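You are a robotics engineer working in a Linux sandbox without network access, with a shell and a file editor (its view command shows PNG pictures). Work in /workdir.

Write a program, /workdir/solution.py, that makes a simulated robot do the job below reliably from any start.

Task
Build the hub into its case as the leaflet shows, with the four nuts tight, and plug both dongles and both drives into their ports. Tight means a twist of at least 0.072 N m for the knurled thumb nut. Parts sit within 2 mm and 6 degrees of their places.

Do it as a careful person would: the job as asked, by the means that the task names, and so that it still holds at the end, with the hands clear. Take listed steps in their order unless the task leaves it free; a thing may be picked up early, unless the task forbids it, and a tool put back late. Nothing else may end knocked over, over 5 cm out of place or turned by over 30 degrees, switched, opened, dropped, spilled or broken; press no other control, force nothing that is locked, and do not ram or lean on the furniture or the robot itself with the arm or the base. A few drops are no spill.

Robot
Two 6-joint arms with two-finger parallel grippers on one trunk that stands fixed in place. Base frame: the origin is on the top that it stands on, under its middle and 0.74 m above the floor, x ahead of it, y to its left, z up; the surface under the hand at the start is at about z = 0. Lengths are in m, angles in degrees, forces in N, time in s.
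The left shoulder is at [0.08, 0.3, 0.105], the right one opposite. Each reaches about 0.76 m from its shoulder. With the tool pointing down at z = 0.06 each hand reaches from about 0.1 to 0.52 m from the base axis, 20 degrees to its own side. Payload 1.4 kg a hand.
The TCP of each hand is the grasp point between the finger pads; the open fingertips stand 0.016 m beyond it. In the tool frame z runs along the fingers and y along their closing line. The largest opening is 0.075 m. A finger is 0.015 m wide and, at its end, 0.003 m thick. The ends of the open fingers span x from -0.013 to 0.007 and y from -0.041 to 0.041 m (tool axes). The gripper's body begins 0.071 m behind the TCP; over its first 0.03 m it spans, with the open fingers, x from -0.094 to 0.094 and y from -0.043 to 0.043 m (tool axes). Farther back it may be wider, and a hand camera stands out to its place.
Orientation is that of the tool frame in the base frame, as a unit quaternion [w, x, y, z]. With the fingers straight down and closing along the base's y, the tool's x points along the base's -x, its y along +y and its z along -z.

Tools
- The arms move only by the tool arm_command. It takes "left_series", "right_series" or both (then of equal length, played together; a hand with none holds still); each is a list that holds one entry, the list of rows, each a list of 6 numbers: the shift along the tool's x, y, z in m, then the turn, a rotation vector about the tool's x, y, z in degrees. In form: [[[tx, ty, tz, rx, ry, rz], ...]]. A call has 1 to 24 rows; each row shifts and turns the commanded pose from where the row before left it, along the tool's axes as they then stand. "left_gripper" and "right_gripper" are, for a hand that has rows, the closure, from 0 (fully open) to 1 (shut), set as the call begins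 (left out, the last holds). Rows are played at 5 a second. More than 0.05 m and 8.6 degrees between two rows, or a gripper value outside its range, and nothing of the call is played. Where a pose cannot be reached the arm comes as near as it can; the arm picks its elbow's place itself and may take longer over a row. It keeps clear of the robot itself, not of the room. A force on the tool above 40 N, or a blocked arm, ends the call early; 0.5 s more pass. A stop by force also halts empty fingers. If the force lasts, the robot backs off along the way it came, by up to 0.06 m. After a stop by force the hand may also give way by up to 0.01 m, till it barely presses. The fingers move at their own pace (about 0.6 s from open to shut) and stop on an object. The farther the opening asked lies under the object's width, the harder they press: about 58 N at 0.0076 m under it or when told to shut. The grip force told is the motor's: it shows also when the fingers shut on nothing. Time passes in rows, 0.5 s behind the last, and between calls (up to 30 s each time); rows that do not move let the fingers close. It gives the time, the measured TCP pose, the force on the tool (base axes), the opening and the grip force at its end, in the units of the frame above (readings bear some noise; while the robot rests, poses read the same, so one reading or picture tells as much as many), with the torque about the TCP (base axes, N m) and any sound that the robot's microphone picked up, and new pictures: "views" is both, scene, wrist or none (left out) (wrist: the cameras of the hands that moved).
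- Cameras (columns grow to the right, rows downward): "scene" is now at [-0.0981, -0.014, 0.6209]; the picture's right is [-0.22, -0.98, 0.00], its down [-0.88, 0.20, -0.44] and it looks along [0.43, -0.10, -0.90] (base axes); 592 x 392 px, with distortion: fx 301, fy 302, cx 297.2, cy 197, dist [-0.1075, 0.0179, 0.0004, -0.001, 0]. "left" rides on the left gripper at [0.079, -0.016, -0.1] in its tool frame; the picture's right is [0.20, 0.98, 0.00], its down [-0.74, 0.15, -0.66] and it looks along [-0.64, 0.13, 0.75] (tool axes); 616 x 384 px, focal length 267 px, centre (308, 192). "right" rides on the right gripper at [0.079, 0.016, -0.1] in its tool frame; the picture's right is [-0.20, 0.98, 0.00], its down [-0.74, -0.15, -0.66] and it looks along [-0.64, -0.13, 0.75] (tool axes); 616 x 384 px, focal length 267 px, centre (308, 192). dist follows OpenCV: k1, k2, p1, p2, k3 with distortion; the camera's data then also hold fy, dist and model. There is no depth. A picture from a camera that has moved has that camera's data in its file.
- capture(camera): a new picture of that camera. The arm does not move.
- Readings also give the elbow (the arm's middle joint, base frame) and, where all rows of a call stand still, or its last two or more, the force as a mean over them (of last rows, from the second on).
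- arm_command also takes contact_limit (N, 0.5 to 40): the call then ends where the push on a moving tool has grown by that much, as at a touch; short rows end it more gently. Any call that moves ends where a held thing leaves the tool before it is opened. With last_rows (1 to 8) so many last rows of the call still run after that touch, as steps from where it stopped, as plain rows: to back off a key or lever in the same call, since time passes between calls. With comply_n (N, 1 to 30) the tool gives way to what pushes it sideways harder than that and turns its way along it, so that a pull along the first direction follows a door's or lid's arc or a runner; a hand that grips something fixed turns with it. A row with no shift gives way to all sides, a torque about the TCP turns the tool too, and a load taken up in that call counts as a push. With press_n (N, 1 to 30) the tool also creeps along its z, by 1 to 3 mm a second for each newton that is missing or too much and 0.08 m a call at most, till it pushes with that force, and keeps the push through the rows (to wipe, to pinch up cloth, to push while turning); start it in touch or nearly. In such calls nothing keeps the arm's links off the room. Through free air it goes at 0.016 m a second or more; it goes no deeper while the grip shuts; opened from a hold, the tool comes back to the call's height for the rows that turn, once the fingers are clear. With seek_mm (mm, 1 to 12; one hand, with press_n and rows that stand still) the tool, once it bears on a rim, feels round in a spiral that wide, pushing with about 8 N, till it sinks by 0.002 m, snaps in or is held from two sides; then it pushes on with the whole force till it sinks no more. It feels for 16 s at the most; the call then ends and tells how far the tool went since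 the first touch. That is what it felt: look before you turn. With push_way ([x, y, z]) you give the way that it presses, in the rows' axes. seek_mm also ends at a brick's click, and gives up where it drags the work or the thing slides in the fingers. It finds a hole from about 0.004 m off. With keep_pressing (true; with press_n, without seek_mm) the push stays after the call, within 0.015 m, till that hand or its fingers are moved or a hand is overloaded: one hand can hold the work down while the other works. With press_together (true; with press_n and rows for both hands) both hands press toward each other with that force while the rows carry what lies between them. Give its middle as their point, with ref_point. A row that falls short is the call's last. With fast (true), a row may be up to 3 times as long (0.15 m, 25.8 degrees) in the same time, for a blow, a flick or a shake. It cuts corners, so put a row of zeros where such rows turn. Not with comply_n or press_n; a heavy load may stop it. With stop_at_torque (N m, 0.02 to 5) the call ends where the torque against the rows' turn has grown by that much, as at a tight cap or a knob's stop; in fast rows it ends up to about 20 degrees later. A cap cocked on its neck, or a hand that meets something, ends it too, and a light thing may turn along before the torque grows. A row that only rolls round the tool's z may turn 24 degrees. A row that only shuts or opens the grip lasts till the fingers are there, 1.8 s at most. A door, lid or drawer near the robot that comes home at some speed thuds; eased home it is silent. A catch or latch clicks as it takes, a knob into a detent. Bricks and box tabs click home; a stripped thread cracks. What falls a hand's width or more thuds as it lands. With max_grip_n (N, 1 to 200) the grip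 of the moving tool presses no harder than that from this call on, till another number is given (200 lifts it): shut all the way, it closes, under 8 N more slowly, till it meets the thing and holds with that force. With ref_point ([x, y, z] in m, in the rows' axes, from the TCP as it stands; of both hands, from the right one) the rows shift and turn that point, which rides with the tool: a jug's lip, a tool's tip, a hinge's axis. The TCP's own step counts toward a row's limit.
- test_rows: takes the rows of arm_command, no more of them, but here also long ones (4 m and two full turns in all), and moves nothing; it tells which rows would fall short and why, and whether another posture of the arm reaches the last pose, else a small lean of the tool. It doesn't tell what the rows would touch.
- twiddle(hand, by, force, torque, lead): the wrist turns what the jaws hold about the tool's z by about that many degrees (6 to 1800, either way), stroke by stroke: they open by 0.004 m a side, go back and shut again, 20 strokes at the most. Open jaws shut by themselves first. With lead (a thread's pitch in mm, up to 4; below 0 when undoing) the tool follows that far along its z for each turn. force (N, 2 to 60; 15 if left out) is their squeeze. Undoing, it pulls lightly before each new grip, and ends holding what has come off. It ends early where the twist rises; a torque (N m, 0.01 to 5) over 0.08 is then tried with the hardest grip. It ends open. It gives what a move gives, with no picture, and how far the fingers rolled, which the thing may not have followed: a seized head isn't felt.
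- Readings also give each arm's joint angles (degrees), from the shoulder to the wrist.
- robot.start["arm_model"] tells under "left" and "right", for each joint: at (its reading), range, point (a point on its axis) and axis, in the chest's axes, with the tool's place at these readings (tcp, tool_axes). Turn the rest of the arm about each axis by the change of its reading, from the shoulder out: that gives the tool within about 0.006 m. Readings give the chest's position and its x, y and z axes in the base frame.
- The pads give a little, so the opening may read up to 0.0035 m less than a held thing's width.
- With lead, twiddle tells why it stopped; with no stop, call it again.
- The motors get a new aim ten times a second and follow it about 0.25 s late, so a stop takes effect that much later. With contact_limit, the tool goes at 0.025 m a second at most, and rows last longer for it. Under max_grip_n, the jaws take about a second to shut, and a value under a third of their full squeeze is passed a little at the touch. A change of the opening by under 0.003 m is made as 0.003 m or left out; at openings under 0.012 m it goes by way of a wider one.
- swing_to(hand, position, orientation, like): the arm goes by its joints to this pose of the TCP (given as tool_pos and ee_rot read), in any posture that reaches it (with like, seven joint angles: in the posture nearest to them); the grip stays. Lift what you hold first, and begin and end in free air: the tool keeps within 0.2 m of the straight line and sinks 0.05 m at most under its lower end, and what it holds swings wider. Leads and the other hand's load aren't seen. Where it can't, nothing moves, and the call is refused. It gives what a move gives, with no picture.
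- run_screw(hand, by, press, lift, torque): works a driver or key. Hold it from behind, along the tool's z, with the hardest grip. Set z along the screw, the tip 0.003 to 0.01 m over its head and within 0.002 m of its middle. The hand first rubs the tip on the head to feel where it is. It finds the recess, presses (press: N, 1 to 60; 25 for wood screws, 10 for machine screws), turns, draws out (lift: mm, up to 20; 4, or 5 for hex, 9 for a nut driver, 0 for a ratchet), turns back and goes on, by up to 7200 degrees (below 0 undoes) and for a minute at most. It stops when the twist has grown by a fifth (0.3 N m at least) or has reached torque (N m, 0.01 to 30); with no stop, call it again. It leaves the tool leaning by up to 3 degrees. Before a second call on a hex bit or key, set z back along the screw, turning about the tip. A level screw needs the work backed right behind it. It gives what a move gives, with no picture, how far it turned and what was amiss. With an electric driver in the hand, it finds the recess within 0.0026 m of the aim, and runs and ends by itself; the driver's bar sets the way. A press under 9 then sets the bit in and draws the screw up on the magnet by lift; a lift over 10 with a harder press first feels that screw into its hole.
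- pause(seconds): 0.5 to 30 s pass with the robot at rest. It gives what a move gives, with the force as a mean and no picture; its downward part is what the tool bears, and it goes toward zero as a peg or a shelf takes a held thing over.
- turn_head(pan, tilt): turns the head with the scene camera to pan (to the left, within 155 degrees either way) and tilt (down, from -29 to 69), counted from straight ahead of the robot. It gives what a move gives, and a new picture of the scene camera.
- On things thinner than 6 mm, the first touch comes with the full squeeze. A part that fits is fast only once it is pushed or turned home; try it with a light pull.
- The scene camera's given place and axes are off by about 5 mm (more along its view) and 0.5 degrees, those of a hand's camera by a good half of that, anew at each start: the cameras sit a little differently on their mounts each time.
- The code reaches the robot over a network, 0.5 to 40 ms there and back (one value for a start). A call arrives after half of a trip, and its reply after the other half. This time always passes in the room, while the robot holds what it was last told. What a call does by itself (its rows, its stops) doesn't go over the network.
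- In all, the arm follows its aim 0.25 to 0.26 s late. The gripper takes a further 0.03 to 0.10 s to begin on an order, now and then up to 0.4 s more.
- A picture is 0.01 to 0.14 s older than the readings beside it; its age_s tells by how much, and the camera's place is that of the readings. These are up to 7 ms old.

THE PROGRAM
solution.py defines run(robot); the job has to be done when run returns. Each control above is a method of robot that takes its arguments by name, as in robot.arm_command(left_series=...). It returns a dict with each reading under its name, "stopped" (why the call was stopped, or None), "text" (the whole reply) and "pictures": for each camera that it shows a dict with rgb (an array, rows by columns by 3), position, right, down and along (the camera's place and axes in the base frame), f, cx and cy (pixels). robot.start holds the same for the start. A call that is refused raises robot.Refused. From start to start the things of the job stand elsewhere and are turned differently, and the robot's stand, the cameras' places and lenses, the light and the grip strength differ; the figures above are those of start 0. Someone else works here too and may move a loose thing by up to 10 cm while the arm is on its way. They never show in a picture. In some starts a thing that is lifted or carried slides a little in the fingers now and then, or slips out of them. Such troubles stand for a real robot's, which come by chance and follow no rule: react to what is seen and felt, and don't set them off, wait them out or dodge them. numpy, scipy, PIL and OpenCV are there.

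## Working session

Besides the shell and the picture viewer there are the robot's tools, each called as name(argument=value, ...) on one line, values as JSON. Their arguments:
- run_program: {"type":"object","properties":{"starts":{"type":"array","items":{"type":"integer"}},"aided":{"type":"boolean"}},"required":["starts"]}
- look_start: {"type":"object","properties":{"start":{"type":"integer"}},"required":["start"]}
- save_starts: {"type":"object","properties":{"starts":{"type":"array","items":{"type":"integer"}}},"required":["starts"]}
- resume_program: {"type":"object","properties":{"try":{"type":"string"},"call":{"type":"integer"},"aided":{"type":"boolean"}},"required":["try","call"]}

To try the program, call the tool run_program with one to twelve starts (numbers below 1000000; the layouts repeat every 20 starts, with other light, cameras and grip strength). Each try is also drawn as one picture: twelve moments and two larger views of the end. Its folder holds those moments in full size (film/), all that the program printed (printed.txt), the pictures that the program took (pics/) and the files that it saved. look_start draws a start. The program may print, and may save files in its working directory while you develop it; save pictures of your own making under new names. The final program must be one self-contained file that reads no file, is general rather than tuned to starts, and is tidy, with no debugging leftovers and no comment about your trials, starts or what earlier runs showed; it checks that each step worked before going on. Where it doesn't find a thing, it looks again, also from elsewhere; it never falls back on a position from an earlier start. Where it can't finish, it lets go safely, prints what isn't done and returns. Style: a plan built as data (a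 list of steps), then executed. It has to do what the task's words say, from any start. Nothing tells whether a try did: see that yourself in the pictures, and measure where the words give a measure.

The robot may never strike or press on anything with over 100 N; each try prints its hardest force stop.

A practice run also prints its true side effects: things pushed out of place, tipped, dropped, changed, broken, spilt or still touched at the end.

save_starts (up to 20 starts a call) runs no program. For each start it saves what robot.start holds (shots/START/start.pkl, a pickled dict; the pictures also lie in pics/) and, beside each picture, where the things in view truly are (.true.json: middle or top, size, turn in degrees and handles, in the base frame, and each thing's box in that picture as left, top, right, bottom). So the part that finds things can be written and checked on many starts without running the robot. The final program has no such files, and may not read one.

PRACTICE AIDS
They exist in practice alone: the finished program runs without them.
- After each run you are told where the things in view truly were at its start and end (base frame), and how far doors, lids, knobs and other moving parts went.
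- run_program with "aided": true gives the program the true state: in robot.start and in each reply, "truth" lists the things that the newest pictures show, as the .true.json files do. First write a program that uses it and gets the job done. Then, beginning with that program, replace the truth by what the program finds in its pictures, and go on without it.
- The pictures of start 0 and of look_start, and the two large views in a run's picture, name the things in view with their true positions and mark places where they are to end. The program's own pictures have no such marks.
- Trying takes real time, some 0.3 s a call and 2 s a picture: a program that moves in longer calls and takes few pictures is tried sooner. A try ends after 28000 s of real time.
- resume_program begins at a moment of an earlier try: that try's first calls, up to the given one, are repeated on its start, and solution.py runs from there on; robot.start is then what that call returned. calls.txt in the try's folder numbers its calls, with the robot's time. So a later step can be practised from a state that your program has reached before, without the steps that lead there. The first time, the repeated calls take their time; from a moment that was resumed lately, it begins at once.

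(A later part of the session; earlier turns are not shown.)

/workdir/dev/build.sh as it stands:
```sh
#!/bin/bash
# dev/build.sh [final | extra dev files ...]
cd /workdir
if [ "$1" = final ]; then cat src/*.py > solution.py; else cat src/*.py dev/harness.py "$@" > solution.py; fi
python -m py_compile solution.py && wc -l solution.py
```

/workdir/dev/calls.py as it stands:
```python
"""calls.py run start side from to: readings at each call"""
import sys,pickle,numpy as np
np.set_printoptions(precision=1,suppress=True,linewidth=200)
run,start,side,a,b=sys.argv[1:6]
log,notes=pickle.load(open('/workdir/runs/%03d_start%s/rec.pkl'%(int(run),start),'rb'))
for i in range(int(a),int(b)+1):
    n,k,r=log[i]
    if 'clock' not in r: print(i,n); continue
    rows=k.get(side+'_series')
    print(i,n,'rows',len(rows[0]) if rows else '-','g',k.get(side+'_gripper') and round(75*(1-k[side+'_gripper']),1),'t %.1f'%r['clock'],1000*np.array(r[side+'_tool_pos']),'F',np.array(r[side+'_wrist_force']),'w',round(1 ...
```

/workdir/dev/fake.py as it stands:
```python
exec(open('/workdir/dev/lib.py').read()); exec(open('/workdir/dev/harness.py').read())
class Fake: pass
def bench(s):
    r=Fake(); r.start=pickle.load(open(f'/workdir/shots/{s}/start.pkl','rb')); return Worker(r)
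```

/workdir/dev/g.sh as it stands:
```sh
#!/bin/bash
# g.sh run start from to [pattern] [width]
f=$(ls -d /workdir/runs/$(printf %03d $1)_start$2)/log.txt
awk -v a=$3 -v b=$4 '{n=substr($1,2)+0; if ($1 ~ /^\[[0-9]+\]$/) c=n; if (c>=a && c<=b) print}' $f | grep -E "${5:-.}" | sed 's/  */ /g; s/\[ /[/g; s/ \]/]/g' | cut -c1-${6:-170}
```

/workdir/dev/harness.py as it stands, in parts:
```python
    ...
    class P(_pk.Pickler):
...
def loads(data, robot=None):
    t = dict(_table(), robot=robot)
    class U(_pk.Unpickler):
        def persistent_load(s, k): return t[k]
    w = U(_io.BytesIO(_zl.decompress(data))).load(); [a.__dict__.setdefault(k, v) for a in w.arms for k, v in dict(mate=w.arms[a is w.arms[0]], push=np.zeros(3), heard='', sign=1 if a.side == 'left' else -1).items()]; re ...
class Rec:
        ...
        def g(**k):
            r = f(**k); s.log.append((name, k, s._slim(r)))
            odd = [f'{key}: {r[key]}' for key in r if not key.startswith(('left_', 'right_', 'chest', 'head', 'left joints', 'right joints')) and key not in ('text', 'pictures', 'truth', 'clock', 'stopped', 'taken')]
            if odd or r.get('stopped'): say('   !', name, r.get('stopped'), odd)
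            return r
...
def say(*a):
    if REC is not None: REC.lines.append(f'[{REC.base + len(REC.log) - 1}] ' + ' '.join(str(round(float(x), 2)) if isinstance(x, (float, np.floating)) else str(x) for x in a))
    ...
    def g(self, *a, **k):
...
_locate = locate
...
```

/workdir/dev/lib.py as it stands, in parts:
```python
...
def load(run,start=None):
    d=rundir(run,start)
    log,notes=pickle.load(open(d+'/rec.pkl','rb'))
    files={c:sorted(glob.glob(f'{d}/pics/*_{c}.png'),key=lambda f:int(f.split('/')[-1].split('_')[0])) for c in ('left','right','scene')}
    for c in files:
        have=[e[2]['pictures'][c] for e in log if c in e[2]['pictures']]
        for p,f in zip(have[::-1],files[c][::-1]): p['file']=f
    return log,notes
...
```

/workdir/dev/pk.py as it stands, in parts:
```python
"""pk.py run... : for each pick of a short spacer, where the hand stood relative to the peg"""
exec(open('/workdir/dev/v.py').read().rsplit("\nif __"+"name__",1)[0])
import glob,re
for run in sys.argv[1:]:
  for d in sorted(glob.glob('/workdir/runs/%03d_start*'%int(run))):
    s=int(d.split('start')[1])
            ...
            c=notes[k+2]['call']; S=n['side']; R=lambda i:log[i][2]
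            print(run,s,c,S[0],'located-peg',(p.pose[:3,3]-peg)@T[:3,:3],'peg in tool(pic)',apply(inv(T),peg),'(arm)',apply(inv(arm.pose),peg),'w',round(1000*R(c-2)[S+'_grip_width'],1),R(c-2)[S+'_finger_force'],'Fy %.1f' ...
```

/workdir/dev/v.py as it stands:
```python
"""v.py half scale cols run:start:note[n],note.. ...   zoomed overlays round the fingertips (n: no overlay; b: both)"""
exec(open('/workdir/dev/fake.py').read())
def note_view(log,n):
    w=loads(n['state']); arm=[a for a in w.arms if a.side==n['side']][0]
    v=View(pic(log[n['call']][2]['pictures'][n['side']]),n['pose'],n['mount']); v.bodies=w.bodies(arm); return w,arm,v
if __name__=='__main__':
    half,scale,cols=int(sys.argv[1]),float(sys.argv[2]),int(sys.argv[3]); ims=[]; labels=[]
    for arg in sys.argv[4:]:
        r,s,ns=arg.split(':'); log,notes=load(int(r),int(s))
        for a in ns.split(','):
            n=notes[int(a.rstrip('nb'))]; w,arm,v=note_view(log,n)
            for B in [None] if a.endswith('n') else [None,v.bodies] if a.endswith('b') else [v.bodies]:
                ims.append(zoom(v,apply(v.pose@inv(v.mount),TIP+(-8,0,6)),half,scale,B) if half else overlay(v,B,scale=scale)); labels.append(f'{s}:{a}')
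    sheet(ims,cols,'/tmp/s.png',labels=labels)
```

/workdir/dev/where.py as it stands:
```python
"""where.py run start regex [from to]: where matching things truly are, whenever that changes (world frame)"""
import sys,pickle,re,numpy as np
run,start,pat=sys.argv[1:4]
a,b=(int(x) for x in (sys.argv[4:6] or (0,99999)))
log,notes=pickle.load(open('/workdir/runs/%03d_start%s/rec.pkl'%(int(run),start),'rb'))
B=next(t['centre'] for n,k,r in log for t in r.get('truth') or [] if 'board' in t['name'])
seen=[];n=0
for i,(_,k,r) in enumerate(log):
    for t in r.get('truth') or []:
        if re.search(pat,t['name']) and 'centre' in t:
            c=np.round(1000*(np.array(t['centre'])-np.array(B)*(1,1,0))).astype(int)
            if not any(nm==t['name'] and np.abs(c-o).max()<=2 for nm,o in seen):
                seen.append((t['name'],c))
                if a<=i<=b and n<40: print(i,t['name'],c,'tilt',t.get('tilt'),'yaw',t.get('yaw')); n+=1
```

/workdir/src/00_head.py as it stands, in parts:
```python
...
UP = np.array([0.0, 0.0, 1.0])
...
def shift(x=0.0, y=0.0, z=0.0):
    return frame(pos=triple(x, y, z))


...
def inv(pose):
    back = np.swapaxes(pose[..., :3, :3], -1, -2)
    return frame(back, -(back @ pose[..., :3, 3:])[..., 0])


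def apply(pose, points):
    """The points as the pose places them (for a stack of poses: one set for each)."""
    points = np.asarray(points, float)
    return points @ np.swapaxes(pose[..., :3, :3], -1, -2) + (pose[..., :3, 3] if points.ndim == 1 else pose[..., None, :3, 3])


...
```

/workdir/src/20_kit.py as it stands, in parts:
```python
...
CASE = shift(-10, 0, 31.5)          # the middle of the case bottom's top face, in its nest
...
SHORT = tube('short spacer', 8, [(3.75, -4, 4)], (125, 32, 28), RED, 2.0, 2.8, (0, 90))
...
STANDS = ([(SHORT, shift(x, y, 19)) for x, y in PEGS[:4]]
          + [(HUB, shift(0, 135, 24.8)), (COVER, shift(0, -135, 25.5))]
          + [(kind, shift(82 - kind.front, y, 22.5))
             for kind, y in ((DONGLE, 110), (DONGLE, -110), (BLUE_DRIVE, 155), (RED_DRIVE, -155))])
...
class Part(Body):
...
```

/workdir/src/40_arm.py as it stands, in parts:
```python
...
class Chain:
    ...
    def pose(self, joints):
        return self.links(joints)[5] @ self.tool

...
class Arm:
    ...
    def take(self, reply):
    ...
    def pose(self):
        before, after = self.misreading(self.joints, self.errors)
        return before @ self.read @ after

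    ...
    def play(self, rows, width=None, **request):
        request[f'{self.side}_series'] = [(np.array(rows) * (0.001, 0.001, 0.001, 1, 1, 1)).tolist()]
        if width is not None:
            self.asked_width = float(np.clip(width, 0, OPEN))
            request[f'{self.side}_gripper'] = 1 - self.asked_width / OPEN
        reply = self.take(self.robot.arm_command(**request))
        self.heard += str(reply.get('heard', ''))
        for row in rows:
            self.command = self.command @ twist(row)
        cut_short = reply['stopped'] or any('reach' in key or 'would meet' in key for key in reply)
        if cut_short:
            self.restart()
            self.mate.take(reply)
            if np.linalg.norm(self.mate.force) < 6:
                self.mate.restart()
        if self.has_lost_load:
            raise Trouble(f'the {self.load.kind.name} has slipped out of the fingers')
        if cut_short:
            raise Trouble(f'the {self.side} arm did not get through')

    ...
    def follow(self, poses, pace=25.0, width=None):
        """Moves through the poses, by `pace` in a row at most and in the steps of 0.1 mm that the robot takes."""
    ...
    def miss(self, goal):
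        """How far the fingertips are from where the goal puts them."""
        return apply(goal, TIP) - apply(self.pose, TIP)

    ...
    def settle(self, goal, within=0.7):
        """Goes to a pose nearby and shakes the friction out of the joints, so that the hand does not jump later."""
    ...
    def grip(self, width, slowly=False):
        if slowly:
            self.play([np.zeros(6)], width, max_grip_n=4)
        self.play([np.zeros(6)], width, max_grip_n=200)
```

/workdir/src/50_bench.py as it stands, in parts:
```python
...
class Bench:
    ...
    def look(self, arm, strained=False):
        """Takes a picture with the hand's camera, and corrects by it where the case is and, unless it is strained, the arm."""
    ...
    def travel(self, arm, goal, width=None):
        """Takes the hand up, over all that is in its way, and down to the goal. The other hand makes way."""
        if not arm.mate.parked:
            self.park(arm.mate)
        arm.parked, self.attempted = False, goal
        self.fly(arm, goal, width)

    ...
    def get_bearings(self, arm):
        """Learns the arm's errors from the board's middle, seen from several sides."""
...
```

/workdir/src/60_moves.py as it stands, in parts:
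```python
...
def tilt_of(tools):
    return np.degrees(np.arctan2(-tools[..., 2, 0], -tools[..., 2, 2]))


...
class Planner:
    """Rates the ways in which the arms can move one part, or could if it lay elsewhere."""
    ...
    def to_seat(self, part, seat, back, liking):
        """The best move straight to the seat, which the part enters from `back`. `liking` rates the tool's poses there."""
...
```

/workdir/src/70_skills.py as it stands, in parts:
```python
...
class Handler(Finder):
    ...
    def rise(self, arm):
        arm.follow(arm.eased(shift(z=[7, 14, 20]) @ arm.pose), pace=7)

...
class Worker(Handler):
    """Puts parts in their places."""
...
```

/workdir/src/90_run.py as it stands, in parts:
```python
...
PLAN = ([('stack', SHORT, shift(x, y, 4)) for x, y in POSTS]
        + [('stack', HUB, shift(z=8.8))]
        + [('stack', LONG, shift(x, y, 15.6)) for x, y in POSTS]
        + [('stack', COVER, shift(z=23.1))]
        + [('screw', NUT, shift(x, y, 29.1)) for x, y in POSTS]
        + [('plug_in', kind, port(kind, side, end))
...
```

```bash
cd /workdir && export OMP_NUM_THREADS=1; python dev/pk.py 34 | sed 's/  */ /g; s/\[ /[/g; s/ \]/]/g; s/located-peg/loc/; s/peg in tool(pic)/pic/' | cut -c4-140; python dev/calls.py 34 34 left 206 216 | cut -c1-170
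```

```text
20 133 l loc [0.13 0.2 -0.02] pic [1.55 -2.21 13.09] (arm) [1.39 -1.61 13.66] w 6.4 37.1 Fy 1.2 lift Fz -9.7
20 148 l loc [-0.15 -0.16 0.03] pic [1.6 0.99 12.95] (arm) [0.58 0.74 12.71] w 6.4 17.1 Fy -1.4 lift Fz -0.8
20 172 l loc [0.28 0.46 -0.05] pic [0.03 -0.71 11.99] (arm) [0.19 -0.07 12.47] w 6.0 50.1 Fy -0.5 lift Fz -0.6
20 197 l loc [-0.18 0.29 0.03] pic [1.41 -0.44 12.] (arm) [1.75 -0.47 12.49] w 6.4 15.9 Fy -0.1 lift Fz -1.0
20 220 l loc [-0.18 0.27 0.03] pic [0.37 0.12 12.1] (arm) [0.47 0.21 12.24] w 6.4 14.7 Fy -1.0 lift Fz -2.2
22 135 r loc [-0.24 0.12 0.04] pic [1.12 -0.11 13.17] (arm) [1.04 -0.16 12.96] w 6.0 35.7 Fy 0.7 lift Fz -1.8
22 160 r loc [-0.4 -0.16 0.07] pic [0.38 -0.13 12.39] (arm) [0.59 0.03 12.17] w 6.5 11.4 Fy -0.3 lift Fz -3.1
22 192 r loc [-0.13 -0.28 0.02] pic [0.09 0.44 13.29] (arm) [-0.17 0.09 13.85] w 6.5 11.2 Fy -0.1 lift Fz -2.0
22 223 l loc [-0.43 0.2 0.08] pic [1.16 -2.36 13.79] (arm) [0.67 -1.56 13.57] w 6.5 51.3 Fy 1.9 lift Fz -9.4
22 237 l loc [-0.65 0.37 0.12] pic [1.23 -0.41 12.05] (arm) [1.42 -0.11 12.34] w 6.7 14.7 Fy -0.4 lift Fz -1.1
23 108 r loc [-0.34 -0.27 -0.03] pic [0.22 0.35 13.76] (arm) [-0.2 0.41 13.83] w 6.0 32.0 Fy -0.4 lift Fz -1.9
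23 133 r loc [-0.46 -0.28 0.08] pic [1.19 1.09 12.89] (arm) [1.02 0.75 12.75] w 6.5 12.9 Fy -0.5 lift Fz -3.8
23 155 r loc [-0.12 -0.4 0.02] pic [0.74 0.99 11.84] (arm) [0.61 0.55 12.18] w 6.0 45.7 Fy 0.3 lift Fz -1.0
23 182 l loc [-0.24 0.3 0.06] pic [0.63 0.13 12.75] (arm) [0.99 -0.46 12.51] w 6.0 31.8 Fy 1.0 lift Fz -0.9
26 159 l loc [-1.03 0.29 0.18] pic [1.25 -2.47 13.13] (arm) [1.19 -1.21 13.43] w 5.9 35.7 Fy 0.8 lift Fz -1.6
26 188 r loc [-0.18 -0.22 0.04] pic [0.99 2.83 14.62] (arm) [0.15 1.53 14.09] w 6.3 37.2 Fy 1.0 lift Fz -9.5
26 204 l loc [-0.78 0.34 -0.06] pic [1.06 -0.34 12.72] (arm) [0.63 -0.34 12.89] w 5.9 46.2 Fy 0.3 lift Fz -3.0
26 228 l loc [-0.11 0.71 0.01] pic [-0.62 -0.89 11.54] (arm) [-0.51 -0.78 12.05] w 6.3 38.8 Fy -0.2 lift Fz -1.4
26 249 l loc [-3.07 1.96 0.53] pic [2.54 -1.91 12.32] (arm) [2.54 -1.81 12.11] w 6.6 15.5 Fy -0.7 lift Fz -5.2
29 196 r loc [0.07 0.13 -0.01] pic [2.11 0.72 14.54] (arm) [0.74 0.37 13.45] w 6.1 36.2 Fy 1.4 lift Fz -1.1
29 221 r loc [0.06 0.07 -0.01] pic [1.89 0.88 13.11] (arm) [0.6 0.18 12.69] w 6.5 16.2 Fy 0.4 lift Fz -3.5
29 246 r loc [-0.13 -0.47 0.02] pic [0.97 1.11 11.57] (arm) [0.94 1.24 12.89] w 6.5 14.3 Fy -0.3 lift Fz 0.1
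29 271 l loc [-0.71 0.34 0.12] pic [0.62 -1.03 13.02] (arm) [1.04 -0.26 13.02] w 6.1 53.1 Fy 0.3 lift Fz -1.6
30 139 l loc [-0.57 0.31 0.1] pic [1.7 1.5 13.77] (arm) [1.28 1.12 13.74] w 6.6 49.5 Fy -1.0 lift Fz -2.8
30 192 r loc [-0.47 -0.52 0.08] pic [0.35 0.41 11.97] (arm) [0.76 0.37 12.17] w 6.0 34.9 Fy -0.0 lift Fz -1.7
30 215 r loc [-0.16 -0.61 0.03] pic [0.47 0.51 12.22] (arm) [0.71 0.38 12.28] w 6.0 51.9 Fy -0.6 lift Fz -3.1
30 240 l loc [-0.54 0.23 0.1] pic [1.26 -1.21 12.95] (arm) [0.99 -1.13 12.82] w 6.3 50.8 Fy -0.7 lift Fz -1.4
31 117 r loc [-0.16 -0.32 -0.03] pic [0.09 0.61 11.66] (arm) [0.42 0.08 11.87] w 6.4 20.1 Fy 0.4 lift Fz -0.5
31 148 r loc [0.11 -0.39 -0.02] pic [0.19 -0.08 13.49] (arm) [0.19 -0.68 12.76] w 6.4 18.6 Fy 0.4 lift Fz -1.8
31 172 r loc [-0.04 0.01 0.] pic [-1.05 -0.03 12.37] (arm) [-0.43 0.32 12.36] w 6.4 16.6 Fy 0.4 lift Fz -1.4
31 197 l loc [-0.23 0.28 0.04] pic [0.19 -1. 12.48] (arm) [0.13 -0.54 12.01] w 6.0 33.9 Fy -1.5 lift Fz -0.3
34 125 l loc [-0.39 0.26 0.07] pic [0.63 -1.05 13.38] (arm) [0.45 -0.53 13.16] w 6.5 37.0 Fy -0.7 lift Fz -1.4
34 152 r loc [-0.34 -0.39 0.06] pic [2.45 0.12 14.78] (arm) [2.23 -0.2 14.5] w 6.2 34.2 Fy -0.2 lift Fz -1.0
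34 178 r loc [-0.32 -0.32 0.06] pic [0.01 -0.09 12.69] (arm) [-0.06 -0.6 12.57] w 6.2 48.1 Fy -1.7 lift Fz -4.5
34 213 l loc [-0.13 0.55 0.02] pic [0.1 -2.89 13.65] (arm) [0.39 -1.96 13.46] w 6.8 22.0 Fy 0.6 lift Fz -9.7
34 230 l loc [0.53 0.73 -0.1] pic [0.64 -0.38 13.84] (arm) [0.6 -1.07 13.52] w 6.2 56.9 Fy -1.8 lift Fz -9.6
34 245 l loc [-3.93 0.94 0.66] pic [5. -0.29 13.2] (arm) [4.73 -0.55 12.98] w 6.5 17.1 Fy -1.2 lift Fz -7.9
34 263 l loc [0.13 -0.4 -0.03] pic [1.65 0.65 13.14] (arm) [1.46 0.61 12.58] w 6.2 20.2 Fy -0.2 lift Fz -10.7
34 281 l loc [-3.78 -0.52 0.61] pic [3.53 0.8 13.12] (arm) [4.13 1.02 13.08] w 6.2 47.1 Fy -0.3 lift Fz -10.0
34 298 l loc [-0.71 2.49 0.14] pic [2.22 -2.39 12.22] (arm) [2.22 -2.45 12.52] w 6.8 20.7 Fy -0.2 lift Fz -8.5
34 316 r loc [-2.29 -2.76 0.4] pic [1.09 -0.74 13.07] (arm) [3.04 0.62 12.23] w 6.2 48.4 Fy -0.7 lift Fz -1.4
35 166 r loc [-0.27 -0.24 0.05] pic [0.75 0.14 12.89] (arm) [1.02 -0.22 12.33] w 6.4 34.0 Fy -2.3 lift Fz -2.1
35 196 r loc [-0.32 -0.37 0.06] pic [0.78 2.49 13.96] (arm) [1.22 1.95 13.85] w 6.4 44.9 Fy 0.1 lift Fz -10.8
35 283 r loc [0.15 -0.09 -0.03] pic [1.38 -1.9 14.23] (arm) [1.9 -1.04 13.67] w 6.4 44.8 Fy -1.1 lift Fz -9.5
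35 306 r loc [-0.27 -1.13 0.04] pic [0.58 0.44 13.16] (arm) [0.67 0.53 13.17] w 6.7 13.8 Fy 0.6 lift Fz -4.4
35 376 l loc [-0.39 0.28 0.04] pic [1.2 -0.21 12.61] (arm) [0.98 0.17 12.79] w 6.4 14.8 Fy 0.2 lift Fz -2.3
35 409 l loc [-0.42 0.37 0.07] pic [0.57 1.31 12.86] (arm) [0.36 -0.06 12.99] w 6.2 46.3 Fy 0.1 lift Fz -9.6
35 477 l loc [0.42 -0.4 -0.07] pic [1.27 0.52 13.52] (arm) [0.67 0.22 13.53] w 6.2 32.6 Fy 0.7 lift Fz -0.9
37 192 l loc [0.14 0.02 -0.02] pic [0.41 -0.08 12.79] (arm) [0.53 -0.44 12.48] w 6.2 30.9 Fy -0.8 lift Fz -1.4
37 215 l loc [0.12 -0.02 -0.01] pic [-0.19 0.2 11.95] (arm) [0.25 -0.32 11.92] w 6.7 9.8 Fy 0.8 lift Fz -2.3
37 239 r loc [-0.14 -0.29 0.02] pic [0.43 -0.16 12.57] (arm) [0.39 -0.66 12.48] w 6.2 31.8 Fy -1.0 lift Fz -0.7
37 272 l loc [-0.02 0.22 0.] pic [-0.13 0.09 11.92] (arm) [0.12 0.48 12.14] w 6.7 7.4 Fy 0.1 lift Fz -0.8
206 arm_command rows 9 g None t 495.7 [250.9  95.4  44.3] F [ 0.3 -1.4  1.1] w 14.3 0.1 
207 arm_command rows 9 g None t 498.1 [253.   95.2  45.4] F [ 0.6 -0.1  0. ] w 14.3 0.0 
208 arm_command rows 11 g None t 500.8 [255.1  95.9  36. ] F [ 0.3 -0.1  1.6] w 14.3 0.1 
209 arm_command rows 9 g None t 503.2 [253.6  97.5  35.2] F [ 0.2 -0.3  0.4] w 14.3 0.1 
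210 arm_command rows 1 g 4.7 t 504.6 [254.5  98.3  35.2] F [ 0.4 -0.2  3.1] w 6.8 8.1 
211 arm_command rows 1 g 4.7 t 505.8 [253.8  97.4  35.3] F [ 0.4 -1.4  0.1] w 6.8 22.0 
212 arm_command rows 3 g None t 506.9 [253.3  96.9  35.2] F [ 2.7 -1.8  2.8] w 6.5 21.0 
213 capture
214 arm_command rows 6 g None t 509.0 [253.1  97.8  39.5] F [-1.3  1.6 -9.7] w 6.5 21.4 
215 arm_command rows 6 g None t 510.8 [254.1  97.6  35.5] F [ 2.2 -3.4  0.1] w 6.5 21.5 
216 arm_command rows 1 g 14.5 t 512.0 [253.1  97.8  34.1] F [ 1.  -1.4  0.6] w 14.6 0.2 
```

```bash
cd /workdir && export OMP_NUM_THREADS=1; cat > dev/pk2.py <<'E'
"""pk2.py run... : for each first pick of a short spacer, the peg's y in the tool frame call by call"""
exec(open('/workdir/dev/v.py').read().rsplit("\nif __"+"name__",1)[0])
import glob,re
rows=[]
for run in sys.argv[1:]:
  for d in sorted(glob.glob('/workdir/runs/%03d_start*'%int(run))):
    s=int(d.split('start')[1]); done=set()
    try: log,notes=load(int(run),s)
    except Exception: continue
    for k,n in enumerate(notes):
        if n['tag']=='locate' and k+2<len(notes) and notes[k+2]['tag']=='load' and notes[k+1]['call']-n['call']<13:
            w=loads(notes[k+2]['state']); arm=[a for a in w.arms if a.side==n['side']][0]
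            if arm.load.kind is not SHORT: continue
            w0=loads(n['state']); a0=[a for a in w0.arms if a.side==n['side']][0]; T=notes[k+2]['pose']@inv(notes[k+2]['mount'])
            peg=min((P[:3,3] for kd,P in STANDS if kd is SHORT),key=lambda q:np.linalg.norm(q-T[:3,3]))
            if tuple(peg) in done or np.linalg.norm((peg-T[:3,3])[:2])>10: continue
            done.add(tuple(peg))
            c=notes[k+2]['call']; S=n['side']; ys=[]; g=[]
            for i in range(n['call']+1,c):
                a0.take(log[i][2]); ys.append(apply(inv(a0.pose),peg)[1]); g.append(S+'_gripper' in log[i][1])
            j=g.index(True); F=log[c+1][2][S+'_wrist_force'][2]
            rows.append((abs(ys[j-1]),f"{run} {s} {c} {S[0]} pre {ys[j-1]:.1f} then {np.round(ys[j:],1)} pic {apply(inv(T),peg)[1]:.1f} z {apply(inv(T),peg)[2]:.1f} x {apply(inv(T),peg)[0]:.1f} sq {[log[n['call']+1+i][2][S+'_finger_force'] for i in range(j,len(g)-1)]} Fz {F} {'STUCK' if F<-6.5 else ''}"))
for _,r in sorted(rows): print(re.sub(r' +',' ',r).replace('[ ','[').replace(' ]',']'))
E
python dev/pk2.py 34; python dev/pk2.py 32 | tail -22
```

```text
34 37 215 l pre -0.0 then [-0. -0.1 -0.3] pic 0.2 z 11.9 x -0.2 sq [5.4, 9.8] Fz -2.3 
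34 30 139 l pre 0.0 then [1.3 1.2 1.1] pic 1.5 z 13.8 x 1.7 sq [50.6, 49.5] Fz -2.8 
34 20 220 l pre 0.0 then [0.1 0.2 0.2] pic 0.1 z 12.1 x 0.4 sq [58.3, 14.7] Fz -2.2 
34 22 192 r pre -0.0 then [-0.1 0.1 0.1] pic 0.4 z 13.3 x 0.1 sq [6.4, 11.2] Fz -2.0 
34 34 178 r pre 0.1 then [-0.6 -0.6 -0.6] pic -0.1 z 12.7 x 0.0 sq [5.4, 48.1] Fz -4.5 
34 31 197 l pre 0.1 then [-0.3 -0.3 -0.5] pic -1.0 z 12.5 x 0.2 sq [34.3, 33.9] Fz -0.3 
34 22 223 l pre -0.1 then [-1.7 -1.7 -1.6] pic -2.4 z 13.8 x 1.2 sq [59.1, 51.3] Fz -9.4 STUCK
34 20 197 l pre 0.1 then [-0.7 -0.7 -0.5] pic -0.4 z 12.0 x 1.4 sq [6.5, 15.9] Fz -1.0 
34 23 155 r pre -0.2 then [0.5 0.5 0.5] pic 1.0 z 11.8 x 0.7 sq [45.7, 45.7] Fz -1.0 
34 22 160 r pre 0.2 then [-0.2 -0.2 0.] pic -0.1 z 12.4 x 0.4 sq [6.5, 11.4] Fz -3.1 
34 37 239 r pre 0.2 then [-0.3 -0.3 -0.7] pic -0.2 z 12.6 x 0.4 sq [31.8, 31.8] Fz -0.7 
34 31 148 r pre 0.2 then [-0.2 -0.6 -0.7] pic -0.1 z 13.5 x 0.2 sq [56.3, 18.6] Fz -1.8 
34 31 172 r pre -0.3 then [-0. -0. 0.3] pic -0.0 z 12.4 x -1.0 sq [55.2, 16.6] Fz -1.4 
34 29 271 l pre -0.3 then [-0.3 -0.3 -0.3] pic -1.0 z 13.0 x 0.6 sq [58.4, 53.1] Fz -1.6 
34 31 117 r pre 0.3 then [-0.2 0. 0.1] pic 0.6 z 11.7 x 0.1 sq [6.8, 20.1] Fz -0.5 
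34 30 215 r pre 0.4 then [0.4 0.4 0.4] pic 0.5 z 12.2 x 0.5 sq [52.6, 51.9] Fz -3.1 
34 23 108 r pre 0.4 then [0.4 0.4 0.4] pic 0.4 z 13.8 x 0.2 sq [32.1, 32.0] Fz -1.9 
34 29 196 r pre 0.4 then [0.4 0.4 0.4] pic 0.7 z 14.5 x 2.1 sq [35.8, 36.2] Fz -1.1 
34 22 135 r pre 0.4 then [0.1 0.1 -0.2] pic -0.1 z 13.2 x 1.1 sq [35.9, 35.7] Fz -1.8 
34 30 192 r pre 0.5 then [0.3 0.3 0.4] pic 0.4 z 12.0 x 0.4 sq [35.1, 34.9] Fz -1.7 
34 29 221 r pre -0.5 then [-0.2 0.1 0.2] pic 0.9 z 13.1 x 1.9 sq [7.1, 16.2] Fz -3.5 
34 37 192 l pre 0.6 then [-0. -0. -0.4] pic -0.1 z 12.8 x 0.4 sq [31.0, 30.9] Fz -1.4 
34 37 272 l pre 0.6 then [0.5 0.5 0.5] pic 0.1 z 11.9 x -0.1 sq [7.5, 7.4] Fz -0.8 
34 20 172 l pre -0.6 then [-1.4 -1.3 -0.1] pic -0.7 z 12.0 x 0.0 sq [50.6, 50.1] Fz -0.6 
34 35 376 l pre 0.6 then [0.3 0.3 0.2] pic -0.2 z 12.6 x 1.2 sq [5.6, 14.8] Fz -2.3 
34 35 166 r pre 0.6 then [0.5 0.5 -0.2] pic 0.1 z 12.9 x 0.8 sq [34.3, 34.0] Fz -2.1 
34 26 159 l pre -0.7 then [-1.1 -1.1 -1.2] pic -2.5 z 13.1 x 1.3 sq [36.2, 35.7] Fz -1.6 
34 26 188 r pre 0.7 then [1.6 1.6 1.5] pic 2.8 z 14.6 x 1.0 sq [37.6, 37.2] Fz -9.5 STUCK
34 23 182 l pre -0.7 then [-0.6 -0.4 -0.5] pic 0.1 z 12.8 x 0.6 sq [32.1, 31.8] Fz -0.9 
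34 34 152 r pre 0.7 then [-0.2 -0.2 -0.2] pic 0.1 z 14.8 x 2.5 sq [34.4, 34.2] Fz -1.0 
34 20 133 l pre -0.8 then [-1.8 -1.7 -1.6] pic -2.2 z 13.1 x 1.6 sq [38.0, 37.1] Fz -9.7 STUCK
34 26 228 l pre -0.8 then [-0.9 -0.9 -0.8] pic -0.9 z 11.5 x -0.6 sq [38.3, 38.8] Fz -1.4 
34 35 409 l pre -0.8 then [-0.1 -0.1 -0.1] pic 1.3 z 12.9 x 0.6 sq [45.8, 46.3] Fz -9.6 STUCK
34 30 240 l pre -0.8 then [-1.1 -1.1 -1.1] pic -1.2 z 13.0 x 1.3 sq [51.1, 50.8] Fz -1.4 
34 34 125 l pre -0.8 then [-0.5 -0.5 -0.5] pic -1.0 z 13.4 x 0.6 sq [36.9, 37.0] Fz -1.4 
34 26 204 l pre -0.8 then [-1.3 -1.3 -0.3] pic -0.3 z 12.7 x 1.1 sq [46.6, 46.2] Fz -3.0 
34 23 133 r pre 0.8 then [1. 1. 0.7] pic 1.1 z 12.9 x 1.2 sq [52.2, 12.9] Fz -3.8 
34 35 196 r pre 1.0 then [1.9 1.9 1.9] pic 2.5 z 14.0 x 0.8 sq [46.0, 44.9] Fz -10.8 STUCK
34 34 213 l pre -1.3 then [-2.4 -2.4 -2.] pic -2.9 z 13.7 x 0.1 sq [8.1, 22.0] Fz -9.7 STUCK
34 29 246 r pre 1.6 then [1.3 1.3 1.2] pic 1.1 z 11.6 x 1.0 sq [46.0, 14.3] Fz 0.1 
32 32 189 l pre 0.3 then [0.2 -0.] pic -0.6 z 11.8 x 0.5 sq [13.0] Fz -1.5 
32 31 173 l pre -0.3 then [-0.4 -0.4] pic -0.7 z 12.2 x 0.5 sq [50.9] Fz -2.9 
32 39 167 l pre -0.3 then [-0.6 -0.4] pic -0.3 z 12.2 x 0.2 sq [51.8] Fz -0.2 
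32 32 162 r pre 0.4 then [0.4 0.2] pic 0.1 z 13.2 x 1.6 sq [12.8] Fz -1.1 
32 32 118 l pre -0.4 then [-0.4 -0.6] pic -0.5 z 12.3 x -0.1 sq [13.0] Fz -1.3 
32 31 105 r pre 0.4 then [-1. -1.] pic -1.9 z 13.3 x 0.7 sq [47.6] Fz -13.1 STUCK
32 26 183 r pre 0.4 then [0.3 0.3] pic 0.4 z 13.9 x 1.3 sq [15.7] Fz -2.9 
32 22 174 r pre 0.5 then [0.6 0.7] pic 0.5 z 12.9 x 1.1 sq [53.8] Fz -1.6 
32 27 137 r pre 0.5 then [0.5 0.4] pic 0.7 z 12.6 x 0.9 sq [14.0] Fz -1.2 
32 22 199 l pre -0.5 then [-0.5 -0.4] pic -0.6 z 11.8 x 1.3 sq [15.8] Fz -0.9 
32 27 155 r pre -0.5 then [-1.1 -1.] pic -1.6 z 13.9 x 0.7 sq [49.7] Fz -2.3 
32 36 181 r pre -0.5 then [-0.4 -0.4] pic -0.4 z 12.3 x 3.5 sq [49.7] Fz -1.6 
32 39 107 l pre -0.5 then [0.3 0.3] pic -0.2 z 13.8 x 2.1 sq [14.4] Fz -3.3 
32 33 116 r pre 0.6 then [-0.1 -0.1] pic -0.4 z 11.4 x 1.9 sq [45.0] Fz -4.8 
32 23 105 r pre 0.6 then [0.4 -0.3] pic 0.1 z 12.1 x 0.1 sq [13.3] Fz -3.1 
32 26 216 l pre -0.7 then [-1.5 -1.1] pic -2.6 z 13.6 x 2.0 sq [51.0] Fz -12.2 STUCK
32 32 138 l pre 0.7 then [-0.1 -0.8] pic -0.5 z 12.7 x -0.2 sq [8.5] Fz -2.2 
32 36 211 r pre 0.7 then [0.8 0.6] pic 0.8 z 12.5 x 0.8 sq [16.1] Fz -1.3 
32 31 197 r pre 0.8 then [0.6 0.6] pic 0.9 z 12.5 x 0.9 sq [51.3] Fz -0.5 
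32 33 139 r pre -1.1 then [-0.4 -0.2] pic 0.2 z 12.3 x 1.1 sq [16.7] Fz -2.3 
32 23 128 r pre -1.1 then [-1. 0.5] pic 0.6 z 13.2 x 1.2 sq [47.6] Fz -0.4 
32 27 177 l pre -1.7 then [-0.9 -1.] pic -1.4 z 11.6 x 0.1 sq [13.9] Fz -3.3 
```

```bash
cd /workdir && python dev/where.py 34 26 "board|case bottom" | head -12; dev/g.sh 34 26 186 262 "RETRY|NOT|!|pick|grip|look" 150 | head -40
cat > dev/x_pin.py <<'E'
def dev_run(robot):
    w = Worker(robot)
    dice = np.random.default_rng(int(abs(w.arms[0].base[0, 3]) * 1e4))
    for arm in w.arms: w.get_bearings(arm)
    Z = [np.zeros(6)]
    S = {'p4.7': [(4.7, 200)], 'p5.8': [(5.8, 200)], 'p6.5': [(6.5, 200)], '10-5.8': [(10, 200), (5.8, 200)], 'shut4': [(0, 4)], 'shut10': [(0, 10)]}
    for k, part in enumerate([p for p in w.loose if p.kind is SHORT]):
        move = Planner(w, part).to_seat(part, CASE @ PLAN[0][2], 30 * UP, lambda arm, tools: -0.08 * np.abs(tilt_of(tools) - 12))
        arm, peg = move.arm, part.pose[:3, 3].copy()
        centre = part.pose @ move.grasp
        w.travel(arm, shift(z=14) @ centre, width=15.5)
        w.look(arm)
        arm.settle(shift(z=9) @ centre, within=1.0)
        for name in dice.permutation(list(S)):
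            goal = centre @ shift(y=dice.choice([-1.3, 1.3]))
            arm.settle(goal, within=0.7)
            v = w.look(arm); before = apply(inv(v.pose @ inv(arm.mount)), peg)[1]
            q = Part(SHORT, shift(*peg)); keep = w.loose; v.bodies = [b for b in v.bodies if b is not part]
            f = _locate(v, q, (2, 2, 0, 0, 0, 0), [SHORT.dim]); moved = np.linalg.norm(q.pose[:3, 3] - peg)
            a0 = apply(inv(arm.pose), peg)[1]
            for width, limit in S[name]: arm.play(Z, width, max_grip_n=limit)
            ws = arm.width, arm.squeeze; a1 = apply(inv(arm.pose), peg)[1]
            arm.follow([shift(z=6.5) @ goal] * 2, pace=3); F = arm.force[2]; z = arm.miss(goal)[2]
            arm.follow([shift(z=-1) @ goal] * 2, pace=3)
            say('RES', name, 'moved', moved, 'before', before, 'shift', (a1 - a0) * np.sign(before), *ws, 'Fz', F, z)
            arm.grip(15.5)
            if F < -5: break
        w.rise(arm)
E
dev/build.sh dev/x_pin.py
```

```text
0 case bottom [-10   0  43] tilt 0 yaw -90.0
0 case kit board [ 0  0 15] tilt 0 yaw -90.0
251 case bottom [ 5 14 43] tilt 0 yaw -89.0
251 case kit board [15 14 15] tilt 0 yaw -89.0
[186] grip 4.7 6.3 37.2
[188] look right note 63 placed share 0.74 n 512 [-1.13 0.75 0.27 -0.17 0.01 -0.] [0.03 0.04 0. 0. 0. -0.08]
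[191] grip 14.3 14.3 0.1
[191] TROUBLE in pick : the short spacer sticks where it is
[191] RETRY the short spacer sticks where it is
[193] pick short spacer left [-115. 105. 19.] lean 0.0 yaw,tilt [-30. -5.] -> [-33.4 23.4 35.5] [45. -5.] merit -4.64
[198] look left note 65 placed share 0.73 n 519 [0.18 0.17 0.26 -0.02 0.04 -0.06] [0.11 0.14 0. 0. 0. -0.03]
[202] grip 4.7 5.9 46.2
[204] look left note 67 placed share 0.68 n 564 [0.08 -0.09 0.38 -0.12 -0.06 -0.12] [0.71 0.05 0. 0. 0. 0.63]
[208] look left note 69 placed share 0.87 n 487 [0.21 -0.49 -0.62 -0.04 -0. 0.05] [0.03 -0. 0. 0. 0. -0.16]
[215] grip 14.3 14.3 0.0
[218] look left note 71 placed share 0.84 n 433 [0.21 0.16 0.1 -0.02 -0.06 -0.13] [0.19 0.4 0. 0. 0. -0.04]
[218] pick short spacer left [-115. -105. 19.] lean 0.0 yaw,tilt [-60. 10.] -> [13.4 -23.4 35.5] [-90. 10.] merit -4.48
[222] look left note 73 placed share 0.72 n 509 [0.29 -0.27 0.54 -0.18 0.13 -0.2] [0.38 0.35 0. 0. 0. -0.37]
[226] grip 4.7 6.3 38.8
[228] look left note 75 placed share 0.76 n 479 [0.74 -1.09 0.28 -0.29 -0.26 -0.01] [0.03 0.26 0. 0. 0. -1.18]
[232] look left note 77 placed share 0.83 n 583 [0.52 -0.12 -0.37 -0.05 -0.01 0.02] [0.15 0.15 0. 0. 0. 0.17]
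[237] grip 14.3 14.3 0.2
[240] look left note 79 placed share 0.8 n 604 [0.64 -0.45 -0.01 0.04 -0.06 -0.03] [0.14 0.16 0. 0. 0. 0.08]
[240] pick short spacer left [-114.71 -141.03 19.] lean 0.0 yaw,tilt [-60. 10.] -> [13.4 23.4 35.5] [0. 10.] merit -4.1
[243] look left note 81 placed share 0.74 n 482 [0.25 0.31 0.24 -0.09 0.01 0.01] [0. 0.21 0. 0. 0. -0.12]
[247] grip 4.7 6.6 15.5
[249] look left note 83 placed share 0.75 n 449 [0.07 -0.04 -0.17 -0.08 0.01 0.02] [0. 0. 0. 0. 0. 0.]
[251] ! arm_command stopped in row 8 (left hand): the held thing left the tool; the commanded pose is now the measured one ['stopped in row 8 (left ha
[251] RETRY the short spacer has slipped out of the fingers
[256] look left note 85 placed share 0.66 n 450 [5.45 -19.9 -5.95 0.16 -0.11 0.78] [0.09 0.22 0. 0. 0. -0.34]
[258] look left note 86 placed share 0.82 n 591 [0.33 -0.14 0.06 -0.1 0.06 0.12] [0.09 0.03 0. 0. 0. 0.03]
[260] look left note 87 placed share 0.84 n 462 [0.08 -0.27 -0.09 0.05 0.04 0.06] [0.14 -0.08 0. 0. 0. -0.09]
[262] look left note 88 placed share 0.84 n 418 [0.17 0.07 -0.1 0.04 0.02 0.05] [-0.23 0.12 0. 0. 0. 0.09]
1853 solution.py
```

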